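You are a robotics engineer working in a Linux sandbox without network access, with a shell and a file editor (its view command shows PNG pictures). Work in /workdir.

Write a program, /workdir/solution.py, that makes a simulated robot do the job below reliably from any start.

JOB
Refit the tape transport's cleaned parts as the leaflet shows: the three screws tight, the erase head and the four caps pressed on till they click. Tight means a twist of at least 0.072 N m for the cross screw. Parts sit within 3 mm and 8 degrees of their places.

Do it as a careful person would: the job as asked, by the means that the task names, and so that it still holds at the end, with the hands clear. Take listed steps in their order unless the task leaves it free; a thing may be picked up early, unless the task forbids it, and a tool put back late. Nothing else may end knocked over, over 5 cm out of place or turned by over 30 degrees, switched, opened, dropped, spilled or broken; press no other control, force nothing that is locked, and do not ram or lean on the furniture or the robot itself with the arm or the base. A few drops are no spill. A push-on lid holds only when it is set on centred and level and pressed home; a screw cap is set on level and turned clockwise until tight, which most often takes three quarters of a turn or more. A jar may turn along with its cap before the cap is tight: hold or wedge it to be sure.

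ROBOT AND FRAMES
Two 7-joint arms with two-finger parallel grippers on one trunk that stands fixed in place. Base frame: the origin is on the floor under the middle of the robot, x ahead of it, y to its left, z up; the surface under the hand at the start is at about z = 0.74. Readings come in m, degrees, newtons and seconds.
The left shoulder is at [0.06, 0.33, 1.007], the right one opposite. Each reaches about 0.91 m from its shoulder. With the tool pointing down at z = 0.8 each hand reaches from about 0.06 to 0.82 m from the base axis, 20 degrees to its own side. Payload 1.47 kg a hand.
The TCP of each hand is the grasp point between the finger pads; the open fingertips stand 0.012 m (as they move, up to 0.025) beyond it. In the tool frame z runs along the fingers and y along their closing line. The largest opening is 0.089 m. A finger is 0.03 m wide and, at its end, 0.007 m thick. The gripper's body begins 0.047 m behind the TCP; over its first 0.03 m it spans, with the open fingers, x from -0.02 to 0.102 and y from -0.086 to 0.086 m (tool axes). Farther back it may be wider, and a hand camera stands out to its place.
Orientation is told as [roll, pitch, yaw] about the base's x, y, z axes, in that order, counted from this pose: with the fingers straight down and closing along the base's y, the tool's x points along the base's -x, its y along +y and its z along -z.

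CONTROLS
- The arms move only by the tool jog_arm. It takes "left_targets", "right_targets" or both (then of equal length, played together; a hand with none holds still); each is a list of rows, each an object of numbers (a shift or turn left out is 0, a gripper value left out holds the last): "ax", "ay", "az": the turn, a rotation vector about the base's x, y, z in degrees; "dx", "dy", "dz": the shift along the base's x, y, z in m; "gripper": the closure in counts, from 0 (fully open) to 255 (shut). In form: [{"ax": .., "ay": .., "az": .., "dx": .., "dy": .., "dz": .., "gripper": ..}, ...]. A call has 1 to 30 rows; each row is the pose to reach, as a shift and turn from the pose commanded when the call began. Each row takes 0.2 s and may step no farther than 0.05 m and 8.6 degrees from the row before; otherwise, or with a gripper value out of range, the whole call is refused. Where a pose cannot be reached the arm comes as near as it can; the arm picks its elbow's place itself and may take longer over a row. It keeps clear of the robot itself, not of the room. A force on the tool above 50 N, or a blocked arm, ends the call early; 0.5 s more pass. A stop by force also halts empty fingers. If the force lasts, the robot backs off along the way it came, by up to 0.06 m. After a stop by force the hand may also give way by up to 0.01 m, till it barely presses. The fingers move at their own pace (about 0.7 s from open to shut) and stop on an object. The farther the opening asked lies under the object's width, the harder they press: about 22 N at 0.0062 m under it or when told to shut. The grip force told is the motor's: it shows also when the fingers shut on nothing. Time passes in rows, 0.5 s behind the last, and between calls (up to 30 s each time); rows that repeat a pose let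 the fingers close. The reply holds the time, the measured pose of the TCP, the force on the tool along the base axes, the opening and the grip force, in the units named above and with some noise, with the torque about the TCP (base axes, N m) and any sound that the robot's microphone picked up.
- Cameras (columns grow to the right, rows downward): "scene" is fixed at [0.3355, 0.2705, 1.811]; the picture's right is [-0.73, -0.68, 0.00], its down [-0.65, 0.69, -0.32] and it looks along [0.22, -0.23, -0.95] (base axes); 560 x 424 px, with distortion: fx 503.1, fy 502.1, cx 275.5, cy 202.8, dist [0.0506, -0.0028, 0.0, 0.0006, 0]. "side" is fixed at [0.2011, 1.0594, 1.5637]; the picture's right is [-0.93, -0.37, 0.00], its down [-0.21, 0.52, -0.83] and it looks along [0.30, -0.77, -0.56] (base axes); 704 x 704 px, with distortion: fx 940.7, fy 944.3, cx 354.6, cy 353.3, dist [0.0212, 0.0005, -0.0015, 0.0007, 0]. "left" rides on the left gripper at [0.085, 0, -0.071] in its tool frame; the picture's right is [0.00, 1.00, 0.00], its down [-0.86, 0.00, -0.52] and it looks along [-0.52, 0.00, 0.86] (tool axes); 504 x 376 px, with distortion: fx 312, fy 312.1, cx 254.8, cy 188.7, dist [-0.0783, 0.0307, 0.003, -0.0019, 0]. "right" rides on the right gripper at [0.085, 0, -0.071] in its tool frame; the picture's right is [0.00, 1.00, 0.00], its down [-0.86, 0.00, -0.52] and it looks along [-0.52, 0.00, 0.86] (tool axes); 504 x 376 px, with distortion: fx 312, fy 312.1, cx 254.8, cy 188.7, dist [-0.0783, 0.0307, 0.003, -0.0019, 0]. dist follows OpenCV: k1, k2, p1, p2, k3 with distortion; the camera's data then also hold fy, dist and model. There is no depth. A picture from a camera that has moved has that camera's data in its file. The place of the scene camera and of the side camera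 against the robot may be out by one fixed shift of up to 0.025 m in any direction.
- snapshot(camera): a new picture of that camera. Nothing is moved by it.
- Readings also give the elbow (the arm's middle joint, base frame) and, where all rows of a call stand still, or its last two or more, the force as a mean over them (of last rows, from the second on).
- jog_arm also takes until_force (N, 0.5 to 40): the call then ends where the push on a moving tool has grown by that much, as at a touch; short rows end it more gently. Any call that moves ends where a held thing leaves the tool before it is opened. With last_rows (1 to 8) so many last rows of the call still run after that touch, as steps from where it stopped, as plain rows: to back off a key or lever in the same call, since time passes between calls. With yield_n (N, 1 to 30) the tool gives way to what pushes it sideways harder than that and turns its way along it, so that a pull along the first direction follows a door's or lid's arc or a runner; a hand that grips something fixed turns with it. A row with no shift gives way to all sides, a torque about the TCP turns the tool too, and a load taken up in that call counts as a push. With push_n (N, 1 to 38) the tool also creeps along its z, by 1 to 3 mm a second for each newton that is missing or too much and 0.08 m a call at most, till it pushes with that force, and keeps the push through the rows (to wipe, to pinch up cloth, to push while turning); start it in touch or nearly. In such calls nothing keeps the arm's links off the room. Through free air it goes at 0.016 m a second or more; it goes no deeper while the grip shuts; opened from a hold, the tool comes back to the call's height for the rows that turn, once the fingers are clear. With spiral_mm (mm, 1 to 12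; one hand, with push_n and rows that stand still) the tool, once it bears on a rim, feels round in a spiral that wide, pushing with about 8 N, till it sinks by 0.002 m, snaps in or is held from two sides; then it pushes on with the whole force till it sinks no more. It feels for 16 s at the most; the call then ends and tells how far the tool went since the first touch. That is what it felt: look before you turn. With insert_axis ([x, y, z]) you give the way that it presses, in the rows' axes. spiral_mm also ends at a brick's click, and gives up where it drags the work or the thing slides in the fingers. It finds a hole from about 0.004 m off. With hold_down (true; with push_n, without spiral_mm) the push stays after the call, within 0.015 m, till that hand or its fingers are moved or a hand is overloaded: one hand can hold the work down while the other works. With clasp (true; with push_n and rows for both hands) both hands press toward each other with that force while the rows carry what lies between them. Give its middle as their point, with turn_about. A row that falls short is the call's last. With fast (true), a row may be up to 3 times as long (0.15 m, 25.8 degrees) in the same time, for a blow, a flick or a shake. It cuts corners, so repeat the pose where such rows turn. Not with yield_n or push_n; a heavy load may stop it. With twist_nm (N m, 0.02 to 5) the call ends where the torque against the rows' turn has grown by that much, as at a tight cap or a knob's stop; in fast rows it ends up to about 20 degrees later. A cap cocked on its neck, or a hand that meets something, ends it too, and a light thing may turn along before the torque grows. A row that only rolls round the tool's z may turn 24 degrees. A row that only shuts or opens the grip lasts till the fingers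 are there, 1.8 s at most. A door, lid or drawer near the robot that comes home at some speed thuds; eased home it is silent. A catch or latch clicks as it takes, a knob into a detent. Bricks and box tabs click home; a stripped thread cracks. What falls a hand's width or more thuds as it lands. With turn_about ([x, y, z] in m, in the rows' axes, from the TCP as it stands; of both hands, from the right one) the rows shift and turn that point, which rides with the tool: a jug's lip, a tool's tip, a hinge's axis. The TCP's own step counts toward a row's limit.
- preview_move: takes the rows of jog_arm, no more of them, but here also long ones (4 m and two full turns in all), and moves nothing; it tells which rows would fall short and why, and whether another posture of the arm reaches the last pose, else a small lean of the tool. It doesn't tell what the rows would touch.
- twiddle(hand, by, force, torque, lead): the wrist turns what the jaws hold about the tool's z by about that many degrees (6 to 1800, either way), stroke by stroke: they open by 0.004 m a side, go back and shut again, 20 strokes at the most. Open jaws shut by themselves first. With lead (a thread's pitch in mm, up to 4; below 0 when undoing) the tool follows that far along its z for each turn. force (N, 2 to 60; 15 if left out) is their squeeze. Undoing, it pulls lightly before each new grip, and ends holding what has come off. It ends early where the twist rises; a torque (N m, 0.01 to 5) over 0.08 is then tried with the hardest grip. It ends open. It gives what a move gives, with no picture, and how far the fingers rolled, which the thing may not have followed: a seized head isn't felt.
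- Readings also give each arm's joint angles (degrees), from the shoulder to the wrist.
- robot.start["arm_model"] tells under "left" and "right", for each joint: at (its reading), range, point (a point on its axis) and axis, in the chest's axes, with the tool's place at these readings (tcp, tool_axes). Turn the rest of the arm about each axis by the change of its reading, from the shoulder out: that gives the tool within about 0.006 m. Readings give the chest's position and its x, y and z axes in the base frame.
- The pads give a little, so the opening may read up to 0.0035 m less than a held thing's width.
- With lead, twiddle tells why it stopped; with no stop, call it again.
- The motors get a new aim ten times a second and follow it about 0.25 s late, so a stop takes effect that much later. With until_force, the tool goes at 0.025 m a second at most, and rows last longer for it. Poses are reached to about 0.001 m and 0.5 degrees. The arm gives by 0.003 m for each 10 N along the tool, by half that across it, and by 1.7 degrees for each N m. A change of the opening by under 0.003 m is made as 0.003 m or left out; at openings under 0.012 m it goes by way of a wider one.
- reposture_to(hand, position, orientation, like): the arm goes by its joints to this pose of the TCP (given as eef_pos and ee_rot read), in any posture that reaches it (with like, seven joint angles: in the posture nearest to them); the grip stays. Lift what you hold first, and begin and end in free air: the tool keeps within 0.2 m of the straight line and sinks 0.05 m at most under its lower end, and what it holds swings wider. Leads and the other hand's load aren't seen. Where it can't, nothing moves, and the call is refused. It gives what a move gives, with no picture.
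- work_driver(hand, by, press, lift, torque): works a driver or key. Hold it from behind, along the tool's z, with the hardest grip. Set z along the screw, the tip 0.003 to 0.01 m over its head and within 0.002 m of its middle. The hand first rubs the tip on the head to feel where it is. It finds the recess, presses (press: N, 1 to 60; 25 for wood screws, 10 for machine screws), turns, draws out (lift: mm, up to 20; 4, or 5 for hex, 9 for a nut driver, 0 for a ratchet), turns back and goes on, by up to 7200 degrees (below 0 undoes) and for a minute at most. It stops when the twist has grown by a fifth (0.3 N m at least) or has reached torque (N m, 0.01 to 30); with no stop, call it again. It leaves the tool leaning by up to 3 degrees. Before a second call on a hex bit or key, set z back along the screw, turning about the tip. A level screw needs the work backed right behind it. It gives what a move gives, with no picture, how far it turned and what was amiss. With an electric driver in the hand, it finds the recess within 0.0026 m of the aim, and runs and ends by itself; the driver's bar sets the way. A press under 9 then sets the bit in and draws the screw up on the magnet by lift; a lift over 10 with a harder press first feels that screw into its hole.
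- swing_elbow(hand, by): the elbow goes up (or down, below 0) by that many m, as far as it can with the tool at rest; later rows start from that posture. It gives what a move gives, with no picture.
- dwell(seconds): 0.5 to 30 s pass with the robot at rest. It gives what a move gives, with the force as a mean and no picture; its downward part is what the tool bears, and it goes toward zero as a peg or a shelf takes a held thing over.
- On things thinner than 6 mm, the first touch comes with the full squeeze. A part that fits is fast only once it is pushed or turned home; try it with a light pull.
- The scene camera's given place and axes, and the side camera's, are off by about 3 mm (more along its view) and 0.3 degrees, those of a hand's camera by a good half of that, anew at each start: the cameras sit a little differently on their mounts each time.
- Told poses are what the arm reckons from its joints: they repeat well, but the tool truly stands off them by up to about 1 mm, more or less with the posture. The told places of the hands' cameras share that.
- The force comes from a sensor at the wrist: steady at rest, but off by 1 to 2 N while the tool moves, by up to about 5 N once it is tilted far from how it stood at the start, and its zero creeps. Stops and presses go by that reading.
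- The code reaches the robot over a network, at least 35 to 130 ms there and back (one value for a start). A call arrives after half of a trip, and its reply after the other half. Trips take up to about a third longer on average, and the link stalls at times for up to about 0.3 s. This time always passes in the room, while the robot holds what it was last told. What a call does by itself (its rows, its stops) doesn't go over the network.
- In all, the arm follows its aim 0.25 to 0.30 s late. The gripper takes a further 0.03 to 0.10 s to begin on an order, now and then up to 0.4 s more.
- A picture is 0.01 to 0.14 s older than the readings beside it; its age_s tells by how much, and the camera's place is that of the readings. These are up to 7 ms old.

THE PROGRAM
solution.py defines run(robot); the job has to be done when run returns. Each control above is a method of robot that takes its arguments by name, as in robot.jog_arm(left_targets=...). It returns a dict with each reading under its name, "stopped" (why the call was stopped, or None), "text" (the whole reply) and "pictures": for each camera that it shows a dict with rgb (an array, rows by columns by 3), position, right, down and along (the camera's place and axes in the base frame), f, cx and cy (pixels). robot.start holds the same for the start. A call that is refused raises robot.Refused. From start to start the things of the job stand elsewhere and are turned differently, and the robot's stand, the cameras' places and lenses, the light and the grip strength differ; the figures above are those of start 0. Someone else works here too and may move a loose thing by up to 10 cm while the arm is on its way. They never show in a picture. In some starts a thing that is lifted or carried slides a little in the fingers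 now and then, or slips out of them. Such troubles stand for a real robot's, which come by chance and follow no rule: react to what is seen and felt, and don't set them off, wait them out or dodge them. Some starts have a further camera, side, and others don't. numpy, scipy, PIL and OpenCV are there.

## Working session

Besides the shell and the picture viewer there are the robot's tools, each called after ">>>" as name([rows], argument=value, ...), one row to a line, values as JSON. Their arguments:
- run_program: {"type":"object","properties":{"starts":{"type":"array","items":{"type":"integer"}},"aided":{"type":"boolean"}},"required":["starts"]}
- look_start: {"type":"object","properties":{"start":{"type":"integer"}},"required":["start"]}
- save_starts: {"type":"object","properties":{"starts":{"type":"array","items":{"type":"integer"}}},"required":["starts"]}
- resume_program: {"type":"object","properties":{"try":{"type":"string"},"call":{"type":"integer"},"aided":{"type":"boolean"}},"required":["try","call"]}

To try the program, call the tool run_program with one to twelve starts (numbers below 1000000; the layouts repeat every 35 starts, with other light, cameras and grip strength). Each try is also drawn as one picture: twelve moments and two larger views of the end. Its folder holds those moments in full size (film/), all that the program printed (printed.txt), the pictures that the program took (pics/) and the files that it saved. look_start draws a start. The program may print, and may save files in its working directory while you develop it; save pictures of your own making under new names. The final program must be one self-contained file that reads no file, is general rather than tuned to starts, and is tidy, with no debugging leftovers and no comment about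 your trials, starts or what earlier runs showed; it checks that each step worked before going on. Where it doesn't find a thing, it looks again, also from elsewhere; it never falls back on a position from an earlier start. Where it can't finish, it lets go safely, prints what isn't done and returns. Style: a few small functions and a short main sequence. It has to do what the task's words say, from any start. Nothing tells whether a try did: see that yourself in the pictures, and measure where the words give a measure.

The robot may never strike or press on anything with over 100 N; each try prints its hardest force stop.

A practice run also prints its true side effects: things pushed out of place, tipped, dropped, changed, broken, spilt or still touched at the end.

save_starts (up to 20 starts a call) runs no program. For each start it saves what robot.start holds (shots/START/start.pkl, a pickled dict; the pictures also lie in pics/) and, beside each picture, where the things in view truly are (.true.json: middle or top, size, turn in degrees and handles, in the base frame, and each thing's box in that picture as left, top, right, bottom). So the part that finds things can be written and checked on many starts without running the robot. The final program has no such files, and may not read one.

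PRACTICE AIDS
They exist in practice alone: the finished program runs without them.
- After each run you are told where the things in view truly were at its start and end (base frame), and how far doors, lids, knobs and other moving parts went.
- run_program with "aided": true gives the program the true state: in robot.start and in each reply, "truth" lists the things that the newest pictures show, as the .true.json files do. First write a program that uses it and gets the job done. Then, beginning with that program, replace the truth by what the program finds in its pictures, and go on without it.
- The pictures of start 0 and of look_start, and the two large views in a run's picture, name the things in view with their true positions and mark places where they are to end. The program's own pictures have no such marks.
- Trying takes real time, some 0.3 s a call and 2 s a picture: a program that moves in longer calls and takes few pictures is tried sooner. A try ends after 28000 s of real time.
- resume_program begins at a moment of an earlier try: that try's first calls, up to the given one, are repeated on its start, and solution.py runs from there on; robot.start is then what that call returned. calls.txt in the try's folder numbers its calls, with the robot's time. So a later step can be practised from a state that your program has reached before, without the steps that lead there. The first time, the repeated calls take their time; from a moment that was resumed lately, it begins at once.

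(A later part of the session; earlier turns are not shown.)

```bash
cd /workdir; cat src/00_head.py src/10_shapes.py src/15_models.py src/20_view.py
```

```text
"""Refits the cleaned parts of a tape transport in the order of its leaflet."""
import collections
import contextlib
import copy
import functools
import itertools

import cv2
import numpy as np
from scipy.spatial.transform import Rotation

MM = 0.001
X, Y, Z = np.eye(3)


class Trouble(Exception):
    """A step did not work out; the message says what was seen or felt."""


class OutOfReach(Trouble):
    """There is no pose from which a hand could do a step."""


# ---------------------------------------------------------------- poses

def turn(axis, degrees):
    """The pose that only turns about an axis."""
    out = np.eye(4)
    out[:3, :3] = Rotation.from_rotvec(np.asarray(axis, float) * degrees, degrees=True).as_matrix()
    return out


def shift(vector):
    """The pose that only shifts."""
    out = np.eye(4)
    out[:3, 3] = vector
    return out


def at(x, y, z):
    """A shift given in mm."""
    return shift(np.array([x, y, z]) * MM)


def raised(pose, millimetres):
    return at(0, 0, millimetres) @ pose


def apply(pose, points):
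    """Points carried by one pose or by each of many."""
    moved_points = np.atleast_2d(points) @ np.swapaxes(pose[..., :3, :3], -1, -2) + pose[..., None, :3, 3]
    return moved_points[..., 0, :] if np.ndim(points) == 1 else moved_points


def inverse(pose):
    return np.linalg.inv(pose)


def unit(vectors):
    return vectors / np.sqrt(dot(vectors, vectors) + 1e-24)[..., None]


def difference(start, goal):
    """Shift and rotation vector (radians), both in base axes, that lead from one pose to another."""
    spin = Rotation.from_matrix(goal[:3, :3] @ start[:3, :3].T).as_rotvec()
    return np.r_[goal[:3, 3] - start[:3, 3], spin]


def moved(pose, step):
    """The pose after a step as difference() gives it."""
    out = shift(pose[:3, 3] + step[:3])
    out[:3, :3] = Rotation.from_rotvec(step[3:]).as_matrix() @ pose[:3, :3]
    return out


def dot(a, b):
    return np.einsum("...i,...i", a, b)


def angle(a, b):
    """Degrees between two directions."""
    return np.degrees(np.arccos(np.clip(dot(unit(a), unit(b)), -1, 1)))

# ---------------------------------------------------------------- shapes (sizes in mm)

WHITE, BLACK, STEEL, SILVER, BRASS, RED, BLUE, GREEN, ORANGE, PLATE, NAVY = range(1, 12)


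def prism(outline, z0, z1, side=0, top=None, taper=1.0):
    """A convex solid over an anticlockwise outline: its faces as (corners, colour)."""
    outline = np.array(outline, float)
    middle = outline.mean(0)
    low = np.c_[outline, np.full(len(outline), z0)] * MM
    high = np.c_[middle + taper * (outline - middle), np.full(len(outline), z1)] * MM
    walls = [(np.array([low[i - 1], low[i], high[i], high[i - 1]]), side) for i in range(len(low))]
    return [(low[::-1], top or side), (high, top or side)] + walls


def rod(x, y, radius, z0, z1, side=0, top=None, taper=1.0):
    around = np.linspace(0, 2 * np.pi, 36 if radius > 12 else 20, endpoint=False)
    radius = radius * (1 + around[1] ** 2 / 12)
    return prism(np.c_[x + radius * np.cos(around), y + radius * np.sin(around)], z0, z1, side, top, taper)


def block(x, y, width, depth, z0, z1, side=0, top=None, rounding=0):
    signs = np.array([[1, 1], [-1, 1], [-1, -1], [1, -1]])
    bends = np.radians(np.arange(4)[:, None] * 90 + (np.linspace(0, 90, 4) if rounding else [0]))
    corners = (signs * [width / 2 - rounding, depth / 2 - rounding])[:, None]
    outline = corners + rounding * np.stack([np.cos(bends), np.sin(bends)], -1)
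    return prism(outline.reshape(-1, 2) + [x, y], z0, z1, side, top)


def lathe(colour, *profile):
    """Solids for a turned body through (z, radius) stations."""
    return [rod(0, 0, r0, z0, z1, colour, taper=r1 / r0) for (z0, r0), (z1, r1) in zip(profile, profile[1:])]


def placed(pose, solids):
    return [[(apply(pose, corners), colour) for corners, colour in solid] for solid in solids]


def face_points(corners, gap):
    """Points spread over a convex face, about a gap apart."""
    middle = corners.mean(0)
    along = unit(corners[1] - corners[0])
    axes = np.array([along, np.cross(unit(np.cross(along, corners[2] - corners[1])), along)])
    flat = (corners - middle) @ axes.T
    low, size = flat.min(0), np.ptp(flat, axis=0)
    counts = np.maximum(1, np.round(size / gap)).astype(int)
    grid = low + (np.indices(counts).reshape(2, -1).T + 0.5) * size / counts
    sides, arms = np.roll(flat, -1, 0) - flat, grid[:, None] - flat
    inside = (sides[:, 0] * arms[..., 1] - sides[:, 1] * arms[..., 0] >= 0).all(1)
    return middle + grid[inside] @ axes, np.prod(size / counts)


class Shape:
    """A thing made of convex solids, with points on its edges and on its skin."""

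    def __init__(self, solids, gap=1.5, smooth=False):
        self.solids = solids
        self.starts = np.cumsum([0] + [len(solid) for solid in solids[:-1]])
        faces = [face for solid in solids for face in solid]
        self.normals = unit(np.array([np.cross(c[1] - c[0], c[2] - c[1]) for c, _ in faces]))
        self.offsets = np.array([normal @ c[0] for normal, (c, _) in zip(self.normals, faces)])
        self.corners = np.vstack([c for c, _ in faces])
        self.middle = (self.corners.min(0) + self.corners.max(0)) / 2
        self.radius = np.linalg.norm(self.corners - self.middle, axis=1).max()
        self.gap = gap * MM
        self.find_edges(self.gap, smooth)
        self.spread_skin(faces, np.clip(self.radius / 9, MM, 0.004 if smooth else 1))
        self.feet = np.vstack([self.edge_points, self.skin_points])
        self.feet = self.feet[::1 + len(self.feet) // 300]

    def spread_skin(self, faces, gap):
        rows = []
        for normal, (corners, colour) in zip(self.normals, faces):
            points, area = face_points(corners, gap) if colour else ([], 0)
            rows += [[*point, *normal, area / MM ** 2, colour] for point in points]
        rows = np.reshape(rows, (-1, 8))
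        rows = rows[self.distance(rows[:, :3] + 2e-5 * rows[:, 3:6]) > 0]
        self.skin_points, self.skin_normals = rows[:, :3], rows[:, 3:6]
        self.skin_sizes, self.skin_colours = rows[:, 6], rows[:, 7].astype(int)

    def find_edges(self, gap, smooth):
        rows = []
        for start, solid in zip(self.starts, self.solids):
            count = len(solid) - 2
            for i, (wall, _) in enumerate(solid[2:]):
                for a, b, other in ((0, 1, 0), (2, 3, 1), (1, 2, 2 + (i + 1) % count))[2 * smooth:]:
                    steps = int(round(np.linalg.norm(wall[b] - wall[a]) / gap)) or int(other < 2)
                    rows += [[*(wall[a] + (wall[b] - wall[a]) * (k + 0.5) / steps), *unit(wall[b] - wall[a]),
                              start + 2 + i, start + other] for k in range(steps)]
        rows = np.array(rows)
        self.edge_points, self.edge_ways, self.edge_faces = rows[:, :3], rows[:, 3:6], rows[:, 6:].astype(int)
        self.edge_sharp = np.prod(self.normals[self.edge_faces], axis=1).sum(1) < 0.85

    def distance(self, points):
        """How far points lie outside (at the least), or inside if below 0."""
        heights = points @ self.normals.T - self.offsets
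        return np.maximum.reduceat(heights, self.starts, axis=1).min(1)

    def hides(self, eye, points):
        """Which points lie behind the shape, seen from the eye."""
        rays, room = np.float32(points - eye).T, np.float32(self.offsets - self.normals @ eye)
        hidden = np.zeros(len(points), bool)
        for first, last in zip(self.starts, [*self.starts[1:], len(room)]):
            share = np.float32(self.normals[first:last] / (room[first:last, None] + 1e-12)) @ rays
            front = room[first:last] < 0
            hidden |= share[front].min(0, initial=1e6) * 0.998 > share[~front].max(0, initial=1)
        return hidden

    def edges_seen(self, eye):
        """Indices of the edge points that show from the eye: creases and outlines."""
        front = (self.normals @ eye > self.offsets)[self.edge_faces]
        shown = np.flatnonzero(np.where(self.edge_sharp, front.any(1), front[:, 0] != front[:, 1]))
        return shown[~self.hides(eye, self.edge_points[shown])]


def hole(x, y, radius, z):
    """The mouth of a hole in a level face."""
    return rod(x, y, radius, z - 0.05, z + 0.05)


def post(x, y, height, collar):
    return [rod(x, y, collar, -0.1, 0.55, BRASS), rod(x, y, 2.95, 0, height), rod(x, y, 2.95, height, height + 1.5, taper=0.5)]


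def reel(colour):
    return Shape([rod(0, 0, 27, 0, 8.4, colour), rod(0, 0, 9.55, 1, 22, colour), hole(0, 0, 3.25, 22)])


def fingertip(opening):
    """How far the fingers' ends stand beyond the tool point."""
    return np.sqrt(0.055 ** 2 - (opening / 2 - 0.009) ** 2) - 0.030


@functools.lru_cache(None)
def fingers(opening):
    finger = [block(0, 19.8, 29.3, 38, 0, 1.94, rounding=3.6), block(0, 20, 31.8, 40, 1.94, 6.9, rounding=3.9),
              block(0, 23.6, 15.6, 24, 5.9, 13.9)]
    root = shift([0, opening / 2, fingertip(opening)]) @ turn(X, -90)
    return Shape(placed(root, finger) + placed(turn(Z, 180) @ root, finger))


@functools.lru_cache(None)
def palm(opening):
    """The room that the finger links and the gripper's body take."""
    half, knuckle = opening / MM / 2, fingertip(opening) / MM - 36
    return Shape([block(0, 0, 38, 2 * half + 54, knuckle - 12, knuckle, top=BLACK),
                  block(0, 0, 42, 2 * half + 90, -47, knuckle - 12, BLACK),
                  block(0, 0, 42, half + 130, -77, -47, BLACK), block(0, 0, 76, half + 130, -150, -77, BLACK)], 12)


CAMERA = shift([0.085, 0, -0.071]) @ turn(Y, -31.1) @ turn(Z, 90)
WRIST = Shape([block(62, 0, 84, 56, -105, -47, top=BLACK), rod(0, 0, 52, -300, -150)], 16)
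POSTS = {"supply": (-58, -47, 32.7, 8.23), "idler": (0, -47, 20.8, 8.23), "take-up": (58, -47, 32.7, 8.23),
         "left guide": (-72, 12, 25.2, 6.23), "middle guide": (28, 6, 25.2, 6.23), "right guide": (100, 62, 25.2, 6.23),
         "pinch": (99, 12, 28.6, 8.23)}
CHASSIS = Shape([block(0, 0, 238.8, 168.9, -3, 0, top=PLATE), block(0, 0, 60, 40, -31.6, -2),
                 *(solid for place in POSTS.values() for solid in post(*place)),
                 rod(84.6, 16, 2.9, 0, 25), rod(-20, 42, 28.9, 0, 16, top=SILVER), rod(-20, 42, 4.9, 15, 32.3),
                 hole(-38, 42, 2.44, 16), hole(-2, 42, 2.44, 16), block(48, 58, 48, 18, 0, 6), rod(31, 58, 2.5, 5, 13),
                 hole(64, 58, 2.42, 6), block(-95, 56, 24, 18, 0, 10, BLACK), block(-95, 56, 14.5, 8.5, 9.95, 10.05),
                 *(hole(i * 110.1, j * 76.6, 2.8, 0) for i in (-1, 1) for j in (-1, 1))], 2)
DRUM = Shape([rod(0, 0, 29, 0, 12, top=SILVER), hole(0, 0, 5.4, 12), hole(-18, 0, 2.9, 12), hole(18, 0, 2.9, 12),
              block(0, 17, 16.3, 12.3, 11, 12.3, top=GREEN), block(0, -17, 16.3, 12.3, 11, 12.3, top=GREEN)])
AUDIO = Shape([block(0, 0, 46, 16, 0, 12, BRASS, rounding=3), block(-3, 0, 17, 15, 1, 32, BRASS),
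               hole(-17, 0, 2.75, 12), hole(16, 0, 2.75, 12)], 1)
ERASE = Shape([block(0, 0, 14, 8, 1, 11, STEEL), block(0, 0, 17.6, 13.6, 10, 32, ORANGE, rounding=1.5)], 1)
GUIDE = Shape([rod(0, 0, 8, 0, 2.1, WHITE), rod(0, 0, 6.8, 1, 21, WHITE), rod(0, 0, 8, 19.9, 22, WHITE),
               hole(0, 0, 3.26, 22), hole(0, 0, 3.26, 0)], 1)
WASHER = Shape([rod(0, 0, 11, 0, 2, RED), hole(0, 0, 3.55, 2)], 1)
IDLER = Shape([rod(0, 0, 16, 1, 11, BLACK), rod(0, 0, 12, 0, 12, BRASS), hole(0, 0, 3.22, 12)])
PINCH = Shape([rod(0, 0, 10.45, 1, 19, BLACK), rod(0, 0, 5.3, 0, 20, BRASS), hole(0, 0, 3.2, 20), hole(0, 0, 3.2, 0)], 1)
CAP = Shape([rod(0, 0, 6.85, 0, 11, BLUE), rod(0, 0, 6.9, 7, 7.2), rod(0, 0, 3, -0.05, 0.05, NAVY)], 1)
SCREW = Shape([rod(0, 0, 2.1, 0, 17, STEEL), rod(0, 0, 4.2, 16, 19.3, STEEL)], 0.7)
BLADE = Shape([rod(0, 0, 3, 4, 99.5, STEEL)], 4)
HANDLE = Shape(lathe(RED, (100, 6), (101.5, 9.8), (105, 13), (111, 13.3), (122, 12))
               + lathe(BLACK, (122, 12), (135, 14.1), (148, 16), (182, 16.3))
               + lathe(RED, (182, 16.3), (194, 16.4), (199, 14.2), (202.5, 8.5), (204, 2)), smooth=True)
DRIVER = Shape(lathe(STEEL, (0, 0.6), (4.5, 3), (100, 3)) + HANDLE.solids, smooth=True)
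MAT = Shape([block(0, 0, 279.4, 859.6, -8, 0)], 8)
HOLDERS = Shape([block(84.5, -370, 16, 100, 0, 9), block(84.5, -270, 18, 24, 0, 10),
                 *(block(x, -280, 4, 200, 0, 3.8) for x in (-114.5, -66.5)),
                 *(block(-11, y, 30, 9, 0, 7) for y in (190, 250)), *(rod(-99, y, 2.5, 0, 7) for y in (180, 240, 300))], 2)

SURROUNDINGS = Shape(placed(turn(X, 90), [prism([(156, -8), (330, -8), (330, 298)], -465, -24)])
                     + [block(0, -700, 1200, 200, -8, 1200), block(520, 0, 200, 2000, -8, 1200), block(0, 730, 1200, 200, -8, 200)], 99)

# ---------------------------------------------------------------- seeing

class View:
    """A picture, the place of its camera, and what stands in the camera's way as (shape, pose)."""

    def __init__(self, picture, pose, screens=()):
        self.pose = pose
        self.lens = np.array([[picture["f"], 0, picture["cx"]], [0, picture["fy"], picture["cy"]], [0, 0, 1]])
        self.dist = np.array(picture["dist"], float)
        self.image = cv2.GaussianBlur(picture["rgb"].astype(np.float32), (0, 0), 0.6)
        self.screens = list(screens)

    @property
    def eye(self):
        return self.pose[:3, 3]

    def project(self, points):
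        x, y, depth = np.tensordot(self.pose[:3, :3].T, points - self.eye, (1, -1))
        x, y = (np.clip(part / np.maximum(depth, 1e-3), -1.5, 1.5) for part in (x, y))
        k1, k2, p1, p2 = self.dist[:4]
        r2 = x * x + y * y
        gain = 1 + k1 * r2 + k2 * r2 * r2 + 2 * p1 * y + 2 * p2 * x
        (fx, _, cx), (_, fy, cy) = self.lens[:2]
        return np.stack([(x * gain + p2 * r2) * fx + cx, (y * gain + p1 * r2) * fy + cy], -1)

    def on_plane(self, pixels, height):
        """Where the rays through pixels meet a level plane."""
        flat = cv2.undistortPoints(np.reshape(pixels, (-1, 1, 2)).astype(float), self.lens, self.dist)[:, 0]
        rays = np.c_[flat, np.ones(len(flat))] @ self.pose[:3, :3].T
        return self.eye + rays * (height - self.eye[2]) / np.minimum(rays[:, 2:], -1e-3)

    def edges_of(self, shape, pose):
        """Indices of a shape's edge points that are in sight."""
        index = shape.edges_seen(apply(inverse(pose), self.eye))
        return index[self.shows(apply(pose, shape.edge_points[index]))]

    def shows(self, points, border=3):
        """Which points lie in the picture and behind none of the screens."""
        pixels = self.project(points)
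        free = ((pixels > border) & (pixels < np.array(self.image.shape[1::-1]) - 1 - border)).all(1)
        for shape, pose in self.screens:
            if free.any():
                back = inverse(pose)
                free[free] = ~shape.hides(apply(back, self.eye), apply(back, points[free]))
        return free


def sample(image, pixels):
    pixels = pixels.astype(np.float32)
    return cv2.remap(image, pixels[..., 0], pixels[..., 1], cv2.INTER_LINEAR, borderMode=cv2.BORDER_REPLICATE)


def match_edges(view, shape, pose, index, spread):
    """For some edge points: the normal in the picture, the pixels to the likeliest edge, and its strength."""
    pixels = view.project(apply(pose, shape.edge_points[index]))
    way = unit(view.project(apply(pose, shape.edge_points[index] + MM * shape.edge_ways[index])) - pixels)
    normal = way[:, ::-1] * [1, -1]
    steps = np.arange(-np.ceil(2.5 * spread) - 1, np.ceil(2.5 * spread) + 1.1, 0.5)
    line = pixels[:, None] + steps[:, None] * normal[:, None]
    colours = sum(sample(view.image, line + side * way[:, None]) for side in (-0.7, 0, 0.7)) / 3
    change = np.sqrt(dot(*[colours[:, 2:] - colours[:, :-2]] * 2))
    before, here, after, steps = change[:, :-2], change[:, 1:-1], change[:, 2:], steps[2:-2]
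    strength = here / (here + 4 + colours[:, 2:-2] @ np.full(3, 0.04))
    merit = strength ** 2 * ((here >= before) & (here >= after)) * np.exp(-0.5 * (steps / spread) ** 2)
    best = np.arange(len(index)), merit.argmax(1)
    refined = 0.25 * (after - before)[best] / np.maximum((2 * here - before - after)[best], 1e-3)
    return normal, steps[best[1]] + np.clip(refined, -0.25, 0.25), strength[best] * (merit[best] > 0)


def fit(shape, pose, views, slack, spreads=(4, 3, 2, 1.5, 1, 1)):
    """Moves a shape till its edges lie on those in the views; slack is the 6 x 6 leeway of the first guess.

    Gives the pose and, for each edge point in sight, how well it agrees, from 0 to 1."""
    start = pose = pose @ shift(shape.middle)
    home, stiffness = shift(-shape.middle), np.linalg.inv(slack @ slack.T)
    for turn_number, spread in enumerate(spreads):
        if turn_number % 3 == 0:
            sights = [(view, index) for view in views if len(index := view.edges_of(shape, pose @ home)) >= 8]
        if not sights:
            return start @ home, np.zeros(1)
        rows, gaps, strengths = [], [], []
        for view, index in sights:
            normal, gap, strength = match_edges(view, shape, pose @ home, index, spread)
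            points = shape.edge_points[index] - shape.middle
            nudged = view.project(np.array([apply(moved(pose, 1e-5 * step), points) for step in np.eye(7, 6)]))
            rows.append(((nudged[:6] - nudged[6]) * normal).sum(2).T / 1e-5)
            gaps.append(gap)
            strengths.append(strength)
        rows, gaps, strengths = np.vstack(rows), np.concatenate(gaps), np.concatenate(strengths)
        step, pull = np.zeros(6), stiffness @ difference(pose, start)
        for _ in range(4):
            weights = strengths ** 2 / (1 + ((gaps - rows @ step) / (0.5 * spread)) ** 2) / spread ** 2
            step = np.linalg.solve((rows.T * weights) @ rows + stiffness, (rows.T * weights) @ gaps + pull)
        pose = moved(pose, step)
    return pose @ home, strengths * np.exp(-0.5 * ((gaps - rows @ step) / 0.7) ** 2)


def best_fit(shape, guesses, views, slack, spreads=(3, 2, 1.5, 1, 1), favour=1.1):
    """The best of the fits from several guesses, with some favour for the first."""
    results = [fit(shape, guess, views, slack, spreads) for guess in guesses]
    return max(results, key=lambda result: result[1].sum() * (favour if result is results[0] else 1))


def around(pose, millimetres, axes=(X, Y)):
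    """A pose, and the same shifted both ways along each axis."""
    return [pose] + [shift(sign * millimetres * MM * axis) @ pose for axis in axes for sign in (1, -1)]


def leeway(millimetres, degrees, axes=np.eye(3), lever=np.zeros(3)):
    """The slack of fit(): how far a guess may be off along and about given axes, which lie a lever from its middle."""
    sizes = np.r_[np.ones(3) * millimetres * MM, np.radians(np.ones(3) * degrees)]
    return np.block([[axes[:3, :3], np.cross(axes[:3, :3].T, lever).T], [np.zeros((3, 3)), axes[:3, :3]]]) * sizes
```

```bash
cd /workdir; cat src/22_colour.py src/25_kinds.py
```

```text
# Log red/green, log blue/green and log green, each against the mat in the same light: mean and spread.
WOOD = np.array([0.39, -0.205, 0.38])
SHADE, SHADOW = np.array([0.02, -0.12, -0.8]), np.array([0.02, -0.1, -0.35])
TINTS = {WHITE: ((0.20, 0.08, 0.78), (0.05, 0.055, 0.25)), BLACK: ((0.20, 0.08, -0.25), (0.06, 0.09, 0.25)),
         STEEL: ((0.19, 0.03, 0.10), (0.06, 0.085, 0.45)), SILVER: ((0.14, 0.20, 0.85), (0.04, 0.06, 0.30)),
         BRASS: ((0.36, -0.66, 0.60), (0.07, 0.20, 0.35)), RED: ((0.93, -0.08, -0.16), (0.12, 0.07, 0.25)),
         BLUE: ((-0.25, 0.51, 0.30), (0.12, 0.10, 0.25)), GREEN: ((-0.08, -0.08, 0.15), (0.10, 0.12, 0.20)),
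         ORANGE: ((0.74, -0.36, 0.22), (0.11, 0.22, 0.25)), PLATE: ((0.19, 0.00, 0.65), (0.025, 0.035, 0.35)),
         NAVY: ((-0.45, 0.60, -0.95), (0.20, 0.18, 0.35))}


def tints(view):
    """Each pixel's colour against that of the mat, with the camera's cast and soft shadows taken out."""
    logs = np.log(view.image + 8)
    tint = np.dstack([logs[..., 0] - logs[..., 1] + 0.11, logs[..., 2] - logs[..., 1] + 0.28, logs[..., 1]])
    for tolerance in (0.14, 0.07):
        rest = tint - (tint[..., :1] > WOOD[0] / 2) * WOOD
        bare = (np.linalg.norm(rest[..., :2], axis=2) < tolerance) & (view.image[..., 1] > 35)
        if bare.any():
            tint[..., :2] -= np.median(rest[bare][::7, :2], axis=0)
    level = np.median(rest[bare][::7, 2]) if bare.any() else 4.4
    light, share = (cv2.GaussianBlur(np.float32(bare * value), (0, 0), 9) for value in (rest[..., 2] - level, 1))
    tint[..., 2] -= level + light / (share + 0.03)
    return tint


def likelihood(tint, mean, spread):
    away = (tint - np.float32(mean)) / np.float32(spread)
    return -0.5 * dot(away, away) - np.float32(np.log(np.prod(spread)))


def greyness(tint, wood):
    """For thin things on the wood, how much of the warm colour around them they lack, from 0 to 1."""
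    warmth, disc = cv2.GaussianBlur(tint[..., 0] - 0.5 * tint[..., 1] - 0.175, (0, 0), 0.7), np.ones((21, 21), np.uint8)
    ground = cv2.erode(np.where(wood, cv2.dilate(warmth * wood, disc), np.float32(9)), disc)
    return (ground - warmth - 0.03) / np.maximum(ground, 0.25)


def colour_odds(view, off_mat, on_plate):
    """For each colour, lit and then shaded, a picture of the log odds that a pixel shows it and not the bare ground."""
    tint, square = tints(view), np.ones((7, 7), np.uint8)
    blend = np.clip(tint[..., :2] @ WOOD[:2] / (WOOD[:2] @ WOOD[:2]), cv2.erode(off_mat, square), cv2.dilate(off_mat, square))
    bare = np.where(on_plate[..., None], TINTS[PLATE][0], blend[..., None] * WOOD)
    ground = np.logaddexp(likelihood(tint, bare, (0.032, 0.035, 0.2)), likelihood(tint, bare + SHADOW, (0.04, 0.07, 0.3)))
    ground = np.logaddexp(ground, likelihood(tint, bare + 2.5 * SHADOW, (0.13, 0.13, 0.5)) - 1.5)
    mirrored = {STEEL: np.float32(blend[..., None] * WOOD * 0.3)}
    odds = [likelihood(tint - mirrored.get(colour, 0), mean + shaded * SHADE, np.multiply(spread, 1 + 0.4 * shaded))
            for colour, (mean, spread) in TINTS.items() for shaded in (0, 1)]
    odds = np.clip(np.array(odds) - np.maximum(ground, np.max(odds, axis=0) - 4), -2, 3).astype(np.float32)
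    lit, shaded, wood = odds[::2], odds[1::2], (cv2.erode(off_mat, square) > 0) & ~on_plate
    lit[STEEL - 1, wood] = shaded[STEEL - 1, wood] = np.clip(20 * greyness(tint, wood)[wood] - 3, -2, 3)
    return np.concatenate([np.maximum(lit, shaded - 1.5), np.maximum(shaded, lit - 1.5)])


# ---------------------------------------------------------------- the parts and how they can be held

UPRIGHT, UPSIDE_DOWN, ON_SIDE, ON_FACE = np.eye(4), turn(X, 180), turn(Y, 90), turn(X, 90)
PAD_SPOTS = [(0, 11), (0, 7), (0, 4), (0, 2)] + [(side * x, depth) for side in (-1, 1) for x, depth in ((7, 5), (12, 3.9))]


class Kind:
    """A sort of part: the ways it may lie or lean, the turns that leave it the same, and its holds.

    A hold is the pose of the spot between the pads, with y along their closing line, and the width there in mm."""

    def __init__(self, name, shape, count, holds, rests=(UPRIGHT,), leans=(), fold=24, reversible=False):
        self.name, self.shape, self.count, self.holds = name, shape, count, holds
        self.rests, self.leans, self.fold = list(rests), list(leans), fold
        flips = [UPRIGHT, shift(shape.middle) @ turn(Y, 180) @ shift(-shape.middle)][:1 + reversible]
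        self.turns = np.array([turn(Z, 360 * i / fold) @ flip for i in range(fold) for flip in flips])

    def yaws(self, rest, step):
        """The different directions in which it can lie in a given way."""
        return [0] if self.fold > 2 and abs(rest[2, 2]) > 0.9 else range(0, 360, step)

    def levelled(self, pose):
        """The same pose of a round part, with its y axis level."""
        return pose @ turn(Z, np.degrees(np.arctan2(pose[2, 1], pose[2, 0]))) if self.fold > 2 else pose

    def leaning(self, pose):
        """Whether it could not stay in such a pose on level ground."""
        return bool(min(angle((self.levelled(pose) @ self.turns)[:, 2, :3], rest[2, :3]).min() for rest in self.rests) > 4)

    def grips(self):
        """Poses of the part in the tool's frame, with the width and a cost for each."""
        rows = []
        for rank, (hold, width) in enumerate(self.holds):
            jaws, body = fingers(width * MM + 0.002), palm(width * MM)
            pitches = [0] if abs(hold[2, 1]) > 0.9 and self.fold > 2 else np.arange(0, 360, 7.5)
            for pitch, (x, depth) in itertools.product(pitches, PAD_SPOTS):
                grip = at(x, 0, fingertip(width * MM) / MM - depth) @ turn(Y, pitch) @ inverse(hold)
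                points, tips = apply(grip, self.shape.edge_points[::3]), apply(inverse(grip), jaws.feet)
                gap = min(jaws.distance(points).min(), self.shape.distance(tips).min())
                if gap > 0.3 * MM and body.distance(points).min() > 0:
                    end_on = dot(unit(grip[:3, 3] - CAMERA[:3, 3]), grip[:3, 2]) ** 8
                    rows.append((grip, width * MM, abs(x) / 20 + 3 / depth + 2 * end_on + rank / 2 / len(self.holds)))
        return [np.array(column) for column in zip(*rows)]


def endwise(length):
    """Holds by the two ends, either way round."""
    return [(at(0, 0, length / 2) @ turn(X, way), length) for way in (90, -90)]


def crosswise(spot, *widths):
    """Holds across a block, each way round."""
    return [(spot @ turn(Z, 90 * i), widths[i % 2]) for i in range(4)]


TRANSPORT = Kind("chassis", CHASSIS, 1, [], fold=1)
SCREWDRIVER = Kind("screwdriver", DRIVER, 1, [], [turn(Y, 86.9)], fold=1)
HEAD_DRUM = Kind("head drum", DRUM, 1, [(at(0, 0, 6) @ turn(Z, yaw), 57.5) for yaw in range(0, 180, 15)], fold=2)
TAKE_UP_REEL = Kind("take-up reel", reel(WHITE), 1, [(at(0, 0, 17), 19.1)])
SUPPLY_REEL = Kind("supply reel", reel(BLACK), 1, [(at(0, 0, 17), 19.1)])
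AUDIO_HEAD = Kind("audio head", AUDIO, 1, crosswise(at(-3, 0, 25), 15.5, 17), [UPRIGHT, ON_FACE, inverse(ON_FACE)], fold=1)
IDLER_WHEEL = Kind("idler wheel", IDLER, 1, [(at(0, 0, 7), 32)], reversible=True)
THRUST_WASHER = Kind("thrust washer", WASHER, 2, [(at(0, 0, 1), 22), (at(0, 0, 2.4), 22)])
ERASE_HEAD = Kind("erase head", ERASE, 1, [(at(0, 0, 23) @ turn(Z, yaw) @ at(x, 0, 0), width) for x in (0, 4.5, -4.5)
                                           for yaw, width in ((0, 13.6), (90, 17.6))] + endwise(32),
                  [ON_FACE, ON_SIDE, UPSIDE_DOWN, UPRIGHT], fold=2)
RETAINING_CAP = Kind("retaining cap", CAP, 4, [(at(0, 0, height), 13.7) for height in (7, 5, 9.5)] + endwise(11),
                     [UPRIGHT, UPSIDE_DOWN, ON_SIDE])
PINCH_ROLLER = Kind("pinch roller", PINCH, 1, [(at(0, 0, 13), 20.9), endwise(20)[0]], [UPRIGHT, ON_SIDE], reversible=True)
GUIDE_ROLLER = Kind("guide roller", GUIDE, 3, [(at(0, 0, 12), 16), (at(0, 0, 19), 16), endwise(22)[0]],
                    [UPRIGHT, ON_SIDE], reversible=True)
CROSS_SCREW = Kind("screw", SCREW, 3, [(at(0, 0, 17.7), 8.4), (at(0, 0, 4), 4.2), *endwise(19.3)],
                   [turn(Y, 82.5)], [turn(Y, 130)])
LOOSE_KINDS = [SCREWDRIVER, HEAD_DRUM, TAKE_UP_REEL, SUPPLY_REEL, AUDIO_HEAD, IDLER_WHEEL, THRUST_WASHER, ERASE_HEAD,
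               RETAINING_CAP, PINCH_ROLLER, GUIDE_ROLLER, CROSS_SCREW]


class Thing:
    """One part and where it was last seen."""

    def __init__(self, kind, pose, merit=0.0):
        self.kind, self.shape, self.pose, self.merit = kind, kind.shape, pose, merit

    @property
    def middle(self):
        return apply(self.pose, self.shape.middle)


class Seat:
    """A part's place on the chassis.

    The part first meets its post or hole `entry` mm higher, finds it from `play` mm aside and has found it `lead` mm
    farther down. It is felt in with `force` N and let go `drop` mm early. `base` is the seat of the part it goes through."""

    def __init__(self, name, kind, pose, entry, play=1.2, lead=6, force=6, drop=0, clicks=False, base=None):
        self.name, self.kind, self.pose, self.entry, self.play = name, kind, pose, entry, play
        self.lead, self.force, self.drop, self.clicks, self.base = lead, force, drop, clicks, base


def on_post(name, kind, post_name, height, **options):
    x, y, top, _ = POSTS[post_name]
    return Seat(name, kind, at(x, y, height), top + 1.5 - height, **options)


DRUM_SEAT = Seat("head drum", HEAD_DRUM, at(-20, 42, 16), 16.3, 0.7)
AUDIO_SEAT = Seat("audio head", AUDIO_HEAD, at(48, 58, 6), 7, 0.5, lead=3.5, force=4)
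SCREW_SEATS = [Seat(name, CROSS_SCREW, at(*place), 12, 0.6, force=2.5, drop=3.5, base=base) for name, place, base in (
    ("audio head's screw", (64, 58, 5.9), AUDIO_SEAT), ("left drum screw", (-38, 42, 15.9), DRUM_SEAT),
    ("right drum screw", (-2, 42, 15.9), DRUM_SEAT))]
WASHER_SEATS = [on_post(f"{name} washer", THRUST_WASHER, name, 2.1, force=4, drop=1.2) for name in ("supply", "take-up")]
LATER_SEATS = [Seat("erase head", ERASE_HEAD, at(-95, 56, 0), 10, 0.6, lead=1.5, force=10, drop=-2, clicks=True),
               *(on_post(name, GUIDE_ROLLER, name, 2.1) for name in POSTS if "guide" in name), *WASHER_SEATS,
               on_post("supply reel", SUPPLY_REEL, "supply", 4.1), on_post("take-up reel", TAKE_UP_REEL, "take-up", 4.1),
               on_post("pinch roller", PINCH_ROLLER, "pinch", 2.1), on_post("idler wheel", IDLER_WHEEL, "idler", 2.1),
               *(on_post(f"{name} cap", RETAINING_CAP, name, POSTS[name][2] - 6.1, lead=2.5, force=9, drop=-2, clicks=True)
                 for name in ("supply", "idler", "take-up", "pinch"))]
```

```bash
cd /workdir; cat src/27_bench.py
```

```text
# ---------------------------------------------------------------- the bench

TABLE_TOP, MAT_TOP, PLATE_TOP = 0.74, 0.7479, 0.7795


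class Relief:
    """The heights of all that stands on the table, on a 1 mm grid."""
    CORNER, SIZE = np.array([0.15, -0.95]), (1000, 1800)

    def __init__(self, heights):
        self.heights = heights

    def cells(self, points):
        return np.clip(np.rint((points[..., :2] - self.CORNER) / MM).astype(np.int32), 0, np.array(self.SIZE, np.int32) - 1)

    def under(self, points):
        cells = self.cells(points)
        return self.heights[cells[..., 0], cells[..., 1]]

    def clearance(self, points):
        """How far the lowest of the points stays above it."""
        return (points[..., 2] - self.under(points)).min(-1)

    def widened(self, radius):
        disc = cv2.getStructuringElement(cv2.MORPH_ELLIPSE if abs(radius) < 10 else cv2.MORPH_RECT, (2 * abs(radius) + 1,) * 2)
        return Relief((cv2.dilate if radius > 0 else cv2.erode)(self.heights, disc))

    def plus(self, items):
        """The relief with more (shape, pose) standing on it."""
        heights = self.heights.copy()
        faces = [corners for shape, pose in items for solid in placed(pose, shape.solids) for corners, _ in solid]
        for corners in faces:
            normal = unit(np.cross(corners[1] - corners[0], corners[2] - corners[1]))
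            if normal[2] > 0.1:
                cells = self.cells(corners)
                low, high = cells.min(0), cells.max(0) + 1
                inside = cv2.fillConvexPoly(np.zeros(high - low, np.uint8), (cells - low)[:, ::-1].copy(), 1)
                x, y = np.ogrid[low[0]:high[0], low[1]:high[1]]
                face = (normal @ corners[0] - normal[:2] @ self.CORNER - (normal[0] * x + normal[1] * y) * MM) / normal[2]
                patch = heights[low[0]:high[0], low[1]:high[1]]
                np.maximum(patch, inside * np.minimum(face, corners[:, 2].max()), out=patch)
        return Relief(heights)


def ground_grid(step, height):
    """Points all over the table, at one height."""
    return np.stack(np.broadcast_arrays(*np.ogrid[0.22:0.96:step, -0.76:0.68:step], height), -1)


def find_mat(views):
    grid = ground_grid(0.004, MAT_TOP)
    votes = np.zeros(grid.shape[:2], np.float32)
    for view in views:
        green = sample(tints(view), view.project(grid))[..., 0] < 0.1
        votes += view.shows(grid.reshape(-1, 3)).reshape(votes.shape) * np.where(green, 1, -1)
    cover = cv2.blur(votes, (215, 70), borderType=cv2.BORDER_CONSTANT)
    if cover.max() < 0.05:
        raise Trouble("the mat is not in sight")
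    return fit_mat(shift(grid.reshape(-1, 3)[cover.argmax()]), views)


def fit_mat(guess, views):
    return fit(MAT, guess, views, leeway((8, 8, 0.05), (0.01, 0.01, 1)), (8, 5, 3, 2, 1.5, 1))[0]


class Bench:
    """What is known of the table: the mat and its holders, the chassis, the loose parts and the fitted ones."""

    def __init__(self, mat, arms=()):
        self.mat, self.arms, self.chassis, self.loose, self.fitted = mat, arms, None, [], {}
        self.hints, self.clicked, self.handovers, self.chance = {}, False, 0, np.random.default_rng(0)
        table = Relief(np.full(Relief.SIZE, TABLE_TOP, np.float32))
        self.bare = table.plus([(MAT, mat), (HOLDERS, mat), (SURROUNDINGS, mat)])

    def assembly(self):
        """The chassis and the parts fitted to it, as (shape, pose)."""
        if self.chassis is None:
            return []
        return [(CHASSIS, self.chassis)] + [(part.shape, self.chassis @ part.pose) for part in self.fitted.values()]

    def home(self, seat):
        """Where a part belongs."""
        if seat.base:
            return self.chassis @ self.fitted[seat.base].pose @ inverse(seat.base.pose) @ seat.pose
        return self.chassis @ seat.pose

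    def missing(self, kind):
        return kind.count - sum(part.kind is kind for part in [*self.loose, *self.fitted.values()])

    def others(self, but=None):
        return [(thing.shape, thing.pose) for thing in self.loose if thing is not but]

    def relief(self, but=None):
        return self.bare.plus(self.assembly() + self.others(but))

    def evidence(self, view):
        """The colour odds of a view, blanked where it shows the hand, known things or no table."""
        size = view.image.shape[:2]
        pixels = np.indices(size).reshape(2, -1)[::-1].T
        floor = view.on_plane(pixels, TABLE_TOP)
        back = inverse(self.mat)
        eye, spots = apply(back, view.eye), apply(back, floor)
        blank = (spots[:, 0] < -0.405) | (spots[:, 1] > 0.6) | SURROUNDINGS.hides(eye, spots)
        on_plate, covers = np.zeros_like(blank), [(HOLDERS.solids, self.mat)]
        if self.chassis is not None:
            for height in np.linspace(MAT_TOP, PLATE_TOP, 4):
                point = view.eye + (floor - view.eye) * (height - view.eye[2]) / (TABLE_TOP - view.eye[2])
                beyond = (abs(apply(inverse(self.chassis), point)[:, :2]) - [0.12, 0.085]).max(1)
                blank |= beyond < 0.002
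            on_plate = beyond < -0.002
            covers += [(CHASSIS.solids[2:], self.chassis)] + [(shape.solids, pose) for shape, pose in self.assembly()[1:]]
        off_mat = np.uint8(~MAT.hides(eye, spots - 0.001 * Z))
        odds = colour_odds(view, off_mat.reshape(size), on_plate.reshape(size)) * (on_plate | ~blank).reshape(size)
        for solids, pose in covers + [(shape.solids, pose) for shape, pose in view.screens]:
            blank_out(odds, view, solids, pose)
        return odds


def blank_out(odds, view, solids, pose):
    cover = np.zeros(odds.shape[1:], np.uint8)
    for solid in solids:
        corners = apply(pose, np.vstack([solid[0][0], solid[1][0]]))
        if ((corners - view.eye) @ view.pose[:3, 2]).min() > 0.04:
            cv2.fillConvexPoly(cover, cv2.convexHull(np.int32(np.rint(view.project(corners)))), 1)
    odds[:, cv2.dilate(cover, np.ones((5, 5), np.uint8)) > 0] = 0


# ---------------------------------------------------------------- finding things

def colour_merit(shape, poses, seen, most=2000):
    """For each pose, the log odds of the shape's colours summed over its skin in mm2, and the area in sight."""
    every = 1 + len(shape.skin_points) // most
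    points, sizes = apply(poses, shape.skin_points[::every]), every * shape.skin_sizes[::every]
    normals = shape.skin_normals[::every] @ poses[:, :3, :3].transpose(0, 2, 1)
    colours = shape.skin_colours[::every] - 1 + len(TINTS) * (normals[..., 2] < 0.5)
    merit, area = 0, 1e-6
    for view, odds in seen:
        column, row = np.moveaxis(np.rint(view.project(points)).astype(int), -1, 0)
        inside = (column >= 0) & (column < odds.shape[2]) & (row >= 0) & (row < odds.shape[1])
        values = odds[colours, row * inside, column * inside] * inside
        facing = 1.5 * sizes * np.maximum(dot(normals, unit(view.eye - points)), 0) ** 2 * (values != 0)
        merit, area = merit + (facing * values).sum(1), area + facing.sum(1)
    return merit, area


def laid(shape, rest, places, ground):
    """Poses of a shape that rests on the ground at places given as x, y, yaw and two tilts."""
    poses = np.tile(np.eye(4), (len(places), 1, 1))
    poses[:, :3, :3] = Rotation.from_euler("zxy", places[:, 2:], degrees=True).as_matrix() @ rest[:3, :3]
    poses[:, :2, 3] = places[:, :2] - (poses[:, :3, :3] @ shape.middle)[:, :2]
    poses[:, 2, 3] = -ground.clearance(apply(poses, shape.feet))
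    return poses


def settle(shape, rest, spot, yaw, seen, ground, uneven):
    """The place near a spot where a shape lies low and best suits the colours seen."""
    chance = np.random.default_rng(0)
    spread = np.array([0.004 + shape.radius / 4] * 2 + [30] + [20 * uneven] * 2)
    places = np.array([[*spot[:2], yaw, 0, 0]] * 12)
    for _ in range(8 + 4 * uneven):
        places = np.vstack([places, np.repeat(places, 6, 0) + chance.normal(size=(72, 5)) * spread])
        poses = laid(shape, rest, places, ground)
        merit, area = colour_merit(shape, poses, seen, 280)
        unrest = np.hypot(*places[:, 3:].T) / 400 + apply(poses, shape.middle)[:, 2] / 0.02
        order = np.argsort(area.mean() * unrest - merit)[:12]
        places, spread = places[order], spread * (0.76 if uneven else 0.68)
    return places[:1] if merit[order[0]] > 0.3 * area[order[0]] else None


def recognise(kind, spot, seen, ground, thorough=False):
    """The likeliest way in which a part lies near a spot, or None if it is not there."""
    shape, big, best = kind.shape, bool(kind.shape.radius > 0.05), None
    seen = [pair for pair in seen if pair[0].shows(spot[None], -10 - 100 * big)[0]]
    seen = sorted(seen, key=lambda pair: np.linalg.norm(pair[0].eye - spot))[:3 + 3 * big]
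    if not seen:
        return None
    nearby = spot + np.random.default_rng(0).uniform(-1, 1, (300, 3)) * shape.radius
    uneven = bool(not big and np.ptp(ground.under(nearby)) > 0.002)
    for rest, yaw in ((rest, yaw) for rest in kind.rests + kind.leans * uneven for yaw in kind.yaws(rest, 90)):
        place = settle(shape, rest, spot, yaw, seen, ground, uneven)
        for tilted in range(0 if place is None else 1 + uneven):
            pose = laid(shape, rest, place * [1, 1, 1, tilted, tilted], ground)[0]
            slack = leeway((2, 2, 1.5), 8) if tilted else leeway((3, 3, 0.2), (0.1, 0.1, 10))
            guesses, middle = around(pose, 5 if big else 2) if big or thorough else [pose], shift(apply(pose, shape.middle))
            if thorough and kind is RETAINING_CAP and rest is ON_SIDE:
                guesses += [middle @ turn(Z, swivel) @ inverse(middle) @ pose for swivel in range(-80, 81, 20)]
            pose, agreement = best_fit(shape, guesses, [view for view, _ in seen], slack, (6, 4, 4) * big + (3, 2, 1.5, 1, 1))
            if tilted and np.ptp(ground.under(apply(pose, 1.2 * shape.feet - 0.2 * shape.middle))) < 0.002:
                continue
            merit, area = (value[0] for value in colour_merit(shape, pose[None], seen))
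            total = (merit + 6 * shape.gap / MM * (agreement - 0.25).sum()) / len(seen) * (0.93 if tilted else 1)
            if agreement.mean() > 0.24 and merit > 0.5 * area and total > (best.merit if best else 0.17 * shape.skin_sizes.sum()):
                best = Thing(kind, kind.levelled(pose), total)
                best.note = agreement.mean(), merit / area, not tilted  # dev
    return best


def hot_spots(kind, seen, ground, count):
    """Where the main colour of a part shows most."""
    shape, grid = kind.shape, ground_grid(0.002, 0.0)
    grid[..., 2] = np.minimum(ground.under(grid), PLATE_TOP) + (0.032 if kind is TRANSPORT else min(shape.radius / 2, 0.01))
    colour = np.bincount(shape.skin_colours - 1, shape.skin_sizes * np.maximum(shape.skin_normals @ kind.rests[0][2, :3], 0)).argmax()
    total, looks = np.zeros((2, *grid.shape[:2]), np.float32)
    for view, odds in seen:
        columns, rows = np.float32(view.project(grid)).transpose(2, 0, 1)
        values = cv2.remap(odds[colour::len(TINTS)].max(0), columns, rows, cv2.INTER_NEAREST)
        total, looks = total + np.maximum(values, -1), looks + (values != 0)
    heat = cv2.GaussianBlur(total / np.maximum(looks, 1.5), (0, 0), min(shape.radius / 0.008, 8 + 20 * (kind is TRANSPORT)))
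    for _ in range(count):
        spot = grid.reshape(-1, 3)[heat.argmax()]
        if heat.max() < 0.1:
            return
        heat[np.linalg.norm(grid[..., :2] - spot[:2], axis=2) < 1.1 * shape.radius] = 0
        yield spot


def find_all(wanted, seen, ground):
    """Finds parts of the wanted kinds, the plainest first, and blanks them out of what was seen."""
    def support(thing):
        return colour_merit(thing.shape, thing.pose[None], seen)[0][0]

    candidates = [recognise(kind, spot, seen, ground) for kind in dict.fromkeys(wanted)
                  for spot in hot_spots(kind, seen, ground, 2 * wanted.count(kind) + 1)]
    found = []
    for thing, first in [(thing, support(thing)) for thing in sorted(filter(None, candidates), key=lambda thing: -thing.merit)]:
        if sum(other.kind is thing.kind for other in found) < wanted.count(thing.kind) and support(thing) > 0.6 * first > 0:
            found.append(thing)
            for view, odds in seen:
                blank_out(odds, view, thing.shape.solids, thing.pose)
    return found


def take_stock(bench, views):
    """Finds the chassis and all loose parts anew."""
    bench.chassis, bench.loose = None, []
    found = find_all([TRANSPORT], [(view, bench.evidence(view)) for view in views], bench.bare)
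    if not found:
        raise Trouble("the chassis is not in sight")
    bench.chassis = found[0].pose
    seen, ground = [(view, bench.evidence(view)) for view in views], bench.relief().widened(-1)
    for kinds in [LOOSE_KINDS[:-1]] * 3 + [[CROSS_SCREW]] * 2:
        bench.loose += find_all([kind for kind in kinds for _ in range(bench.missing(kind))], seen, ground)
    bench.hints = {kind: list(hot_spots(kind, seen, ground, 2 + 2 * bench.missing(kind))) for kind in LOOSE_KINDS}
```

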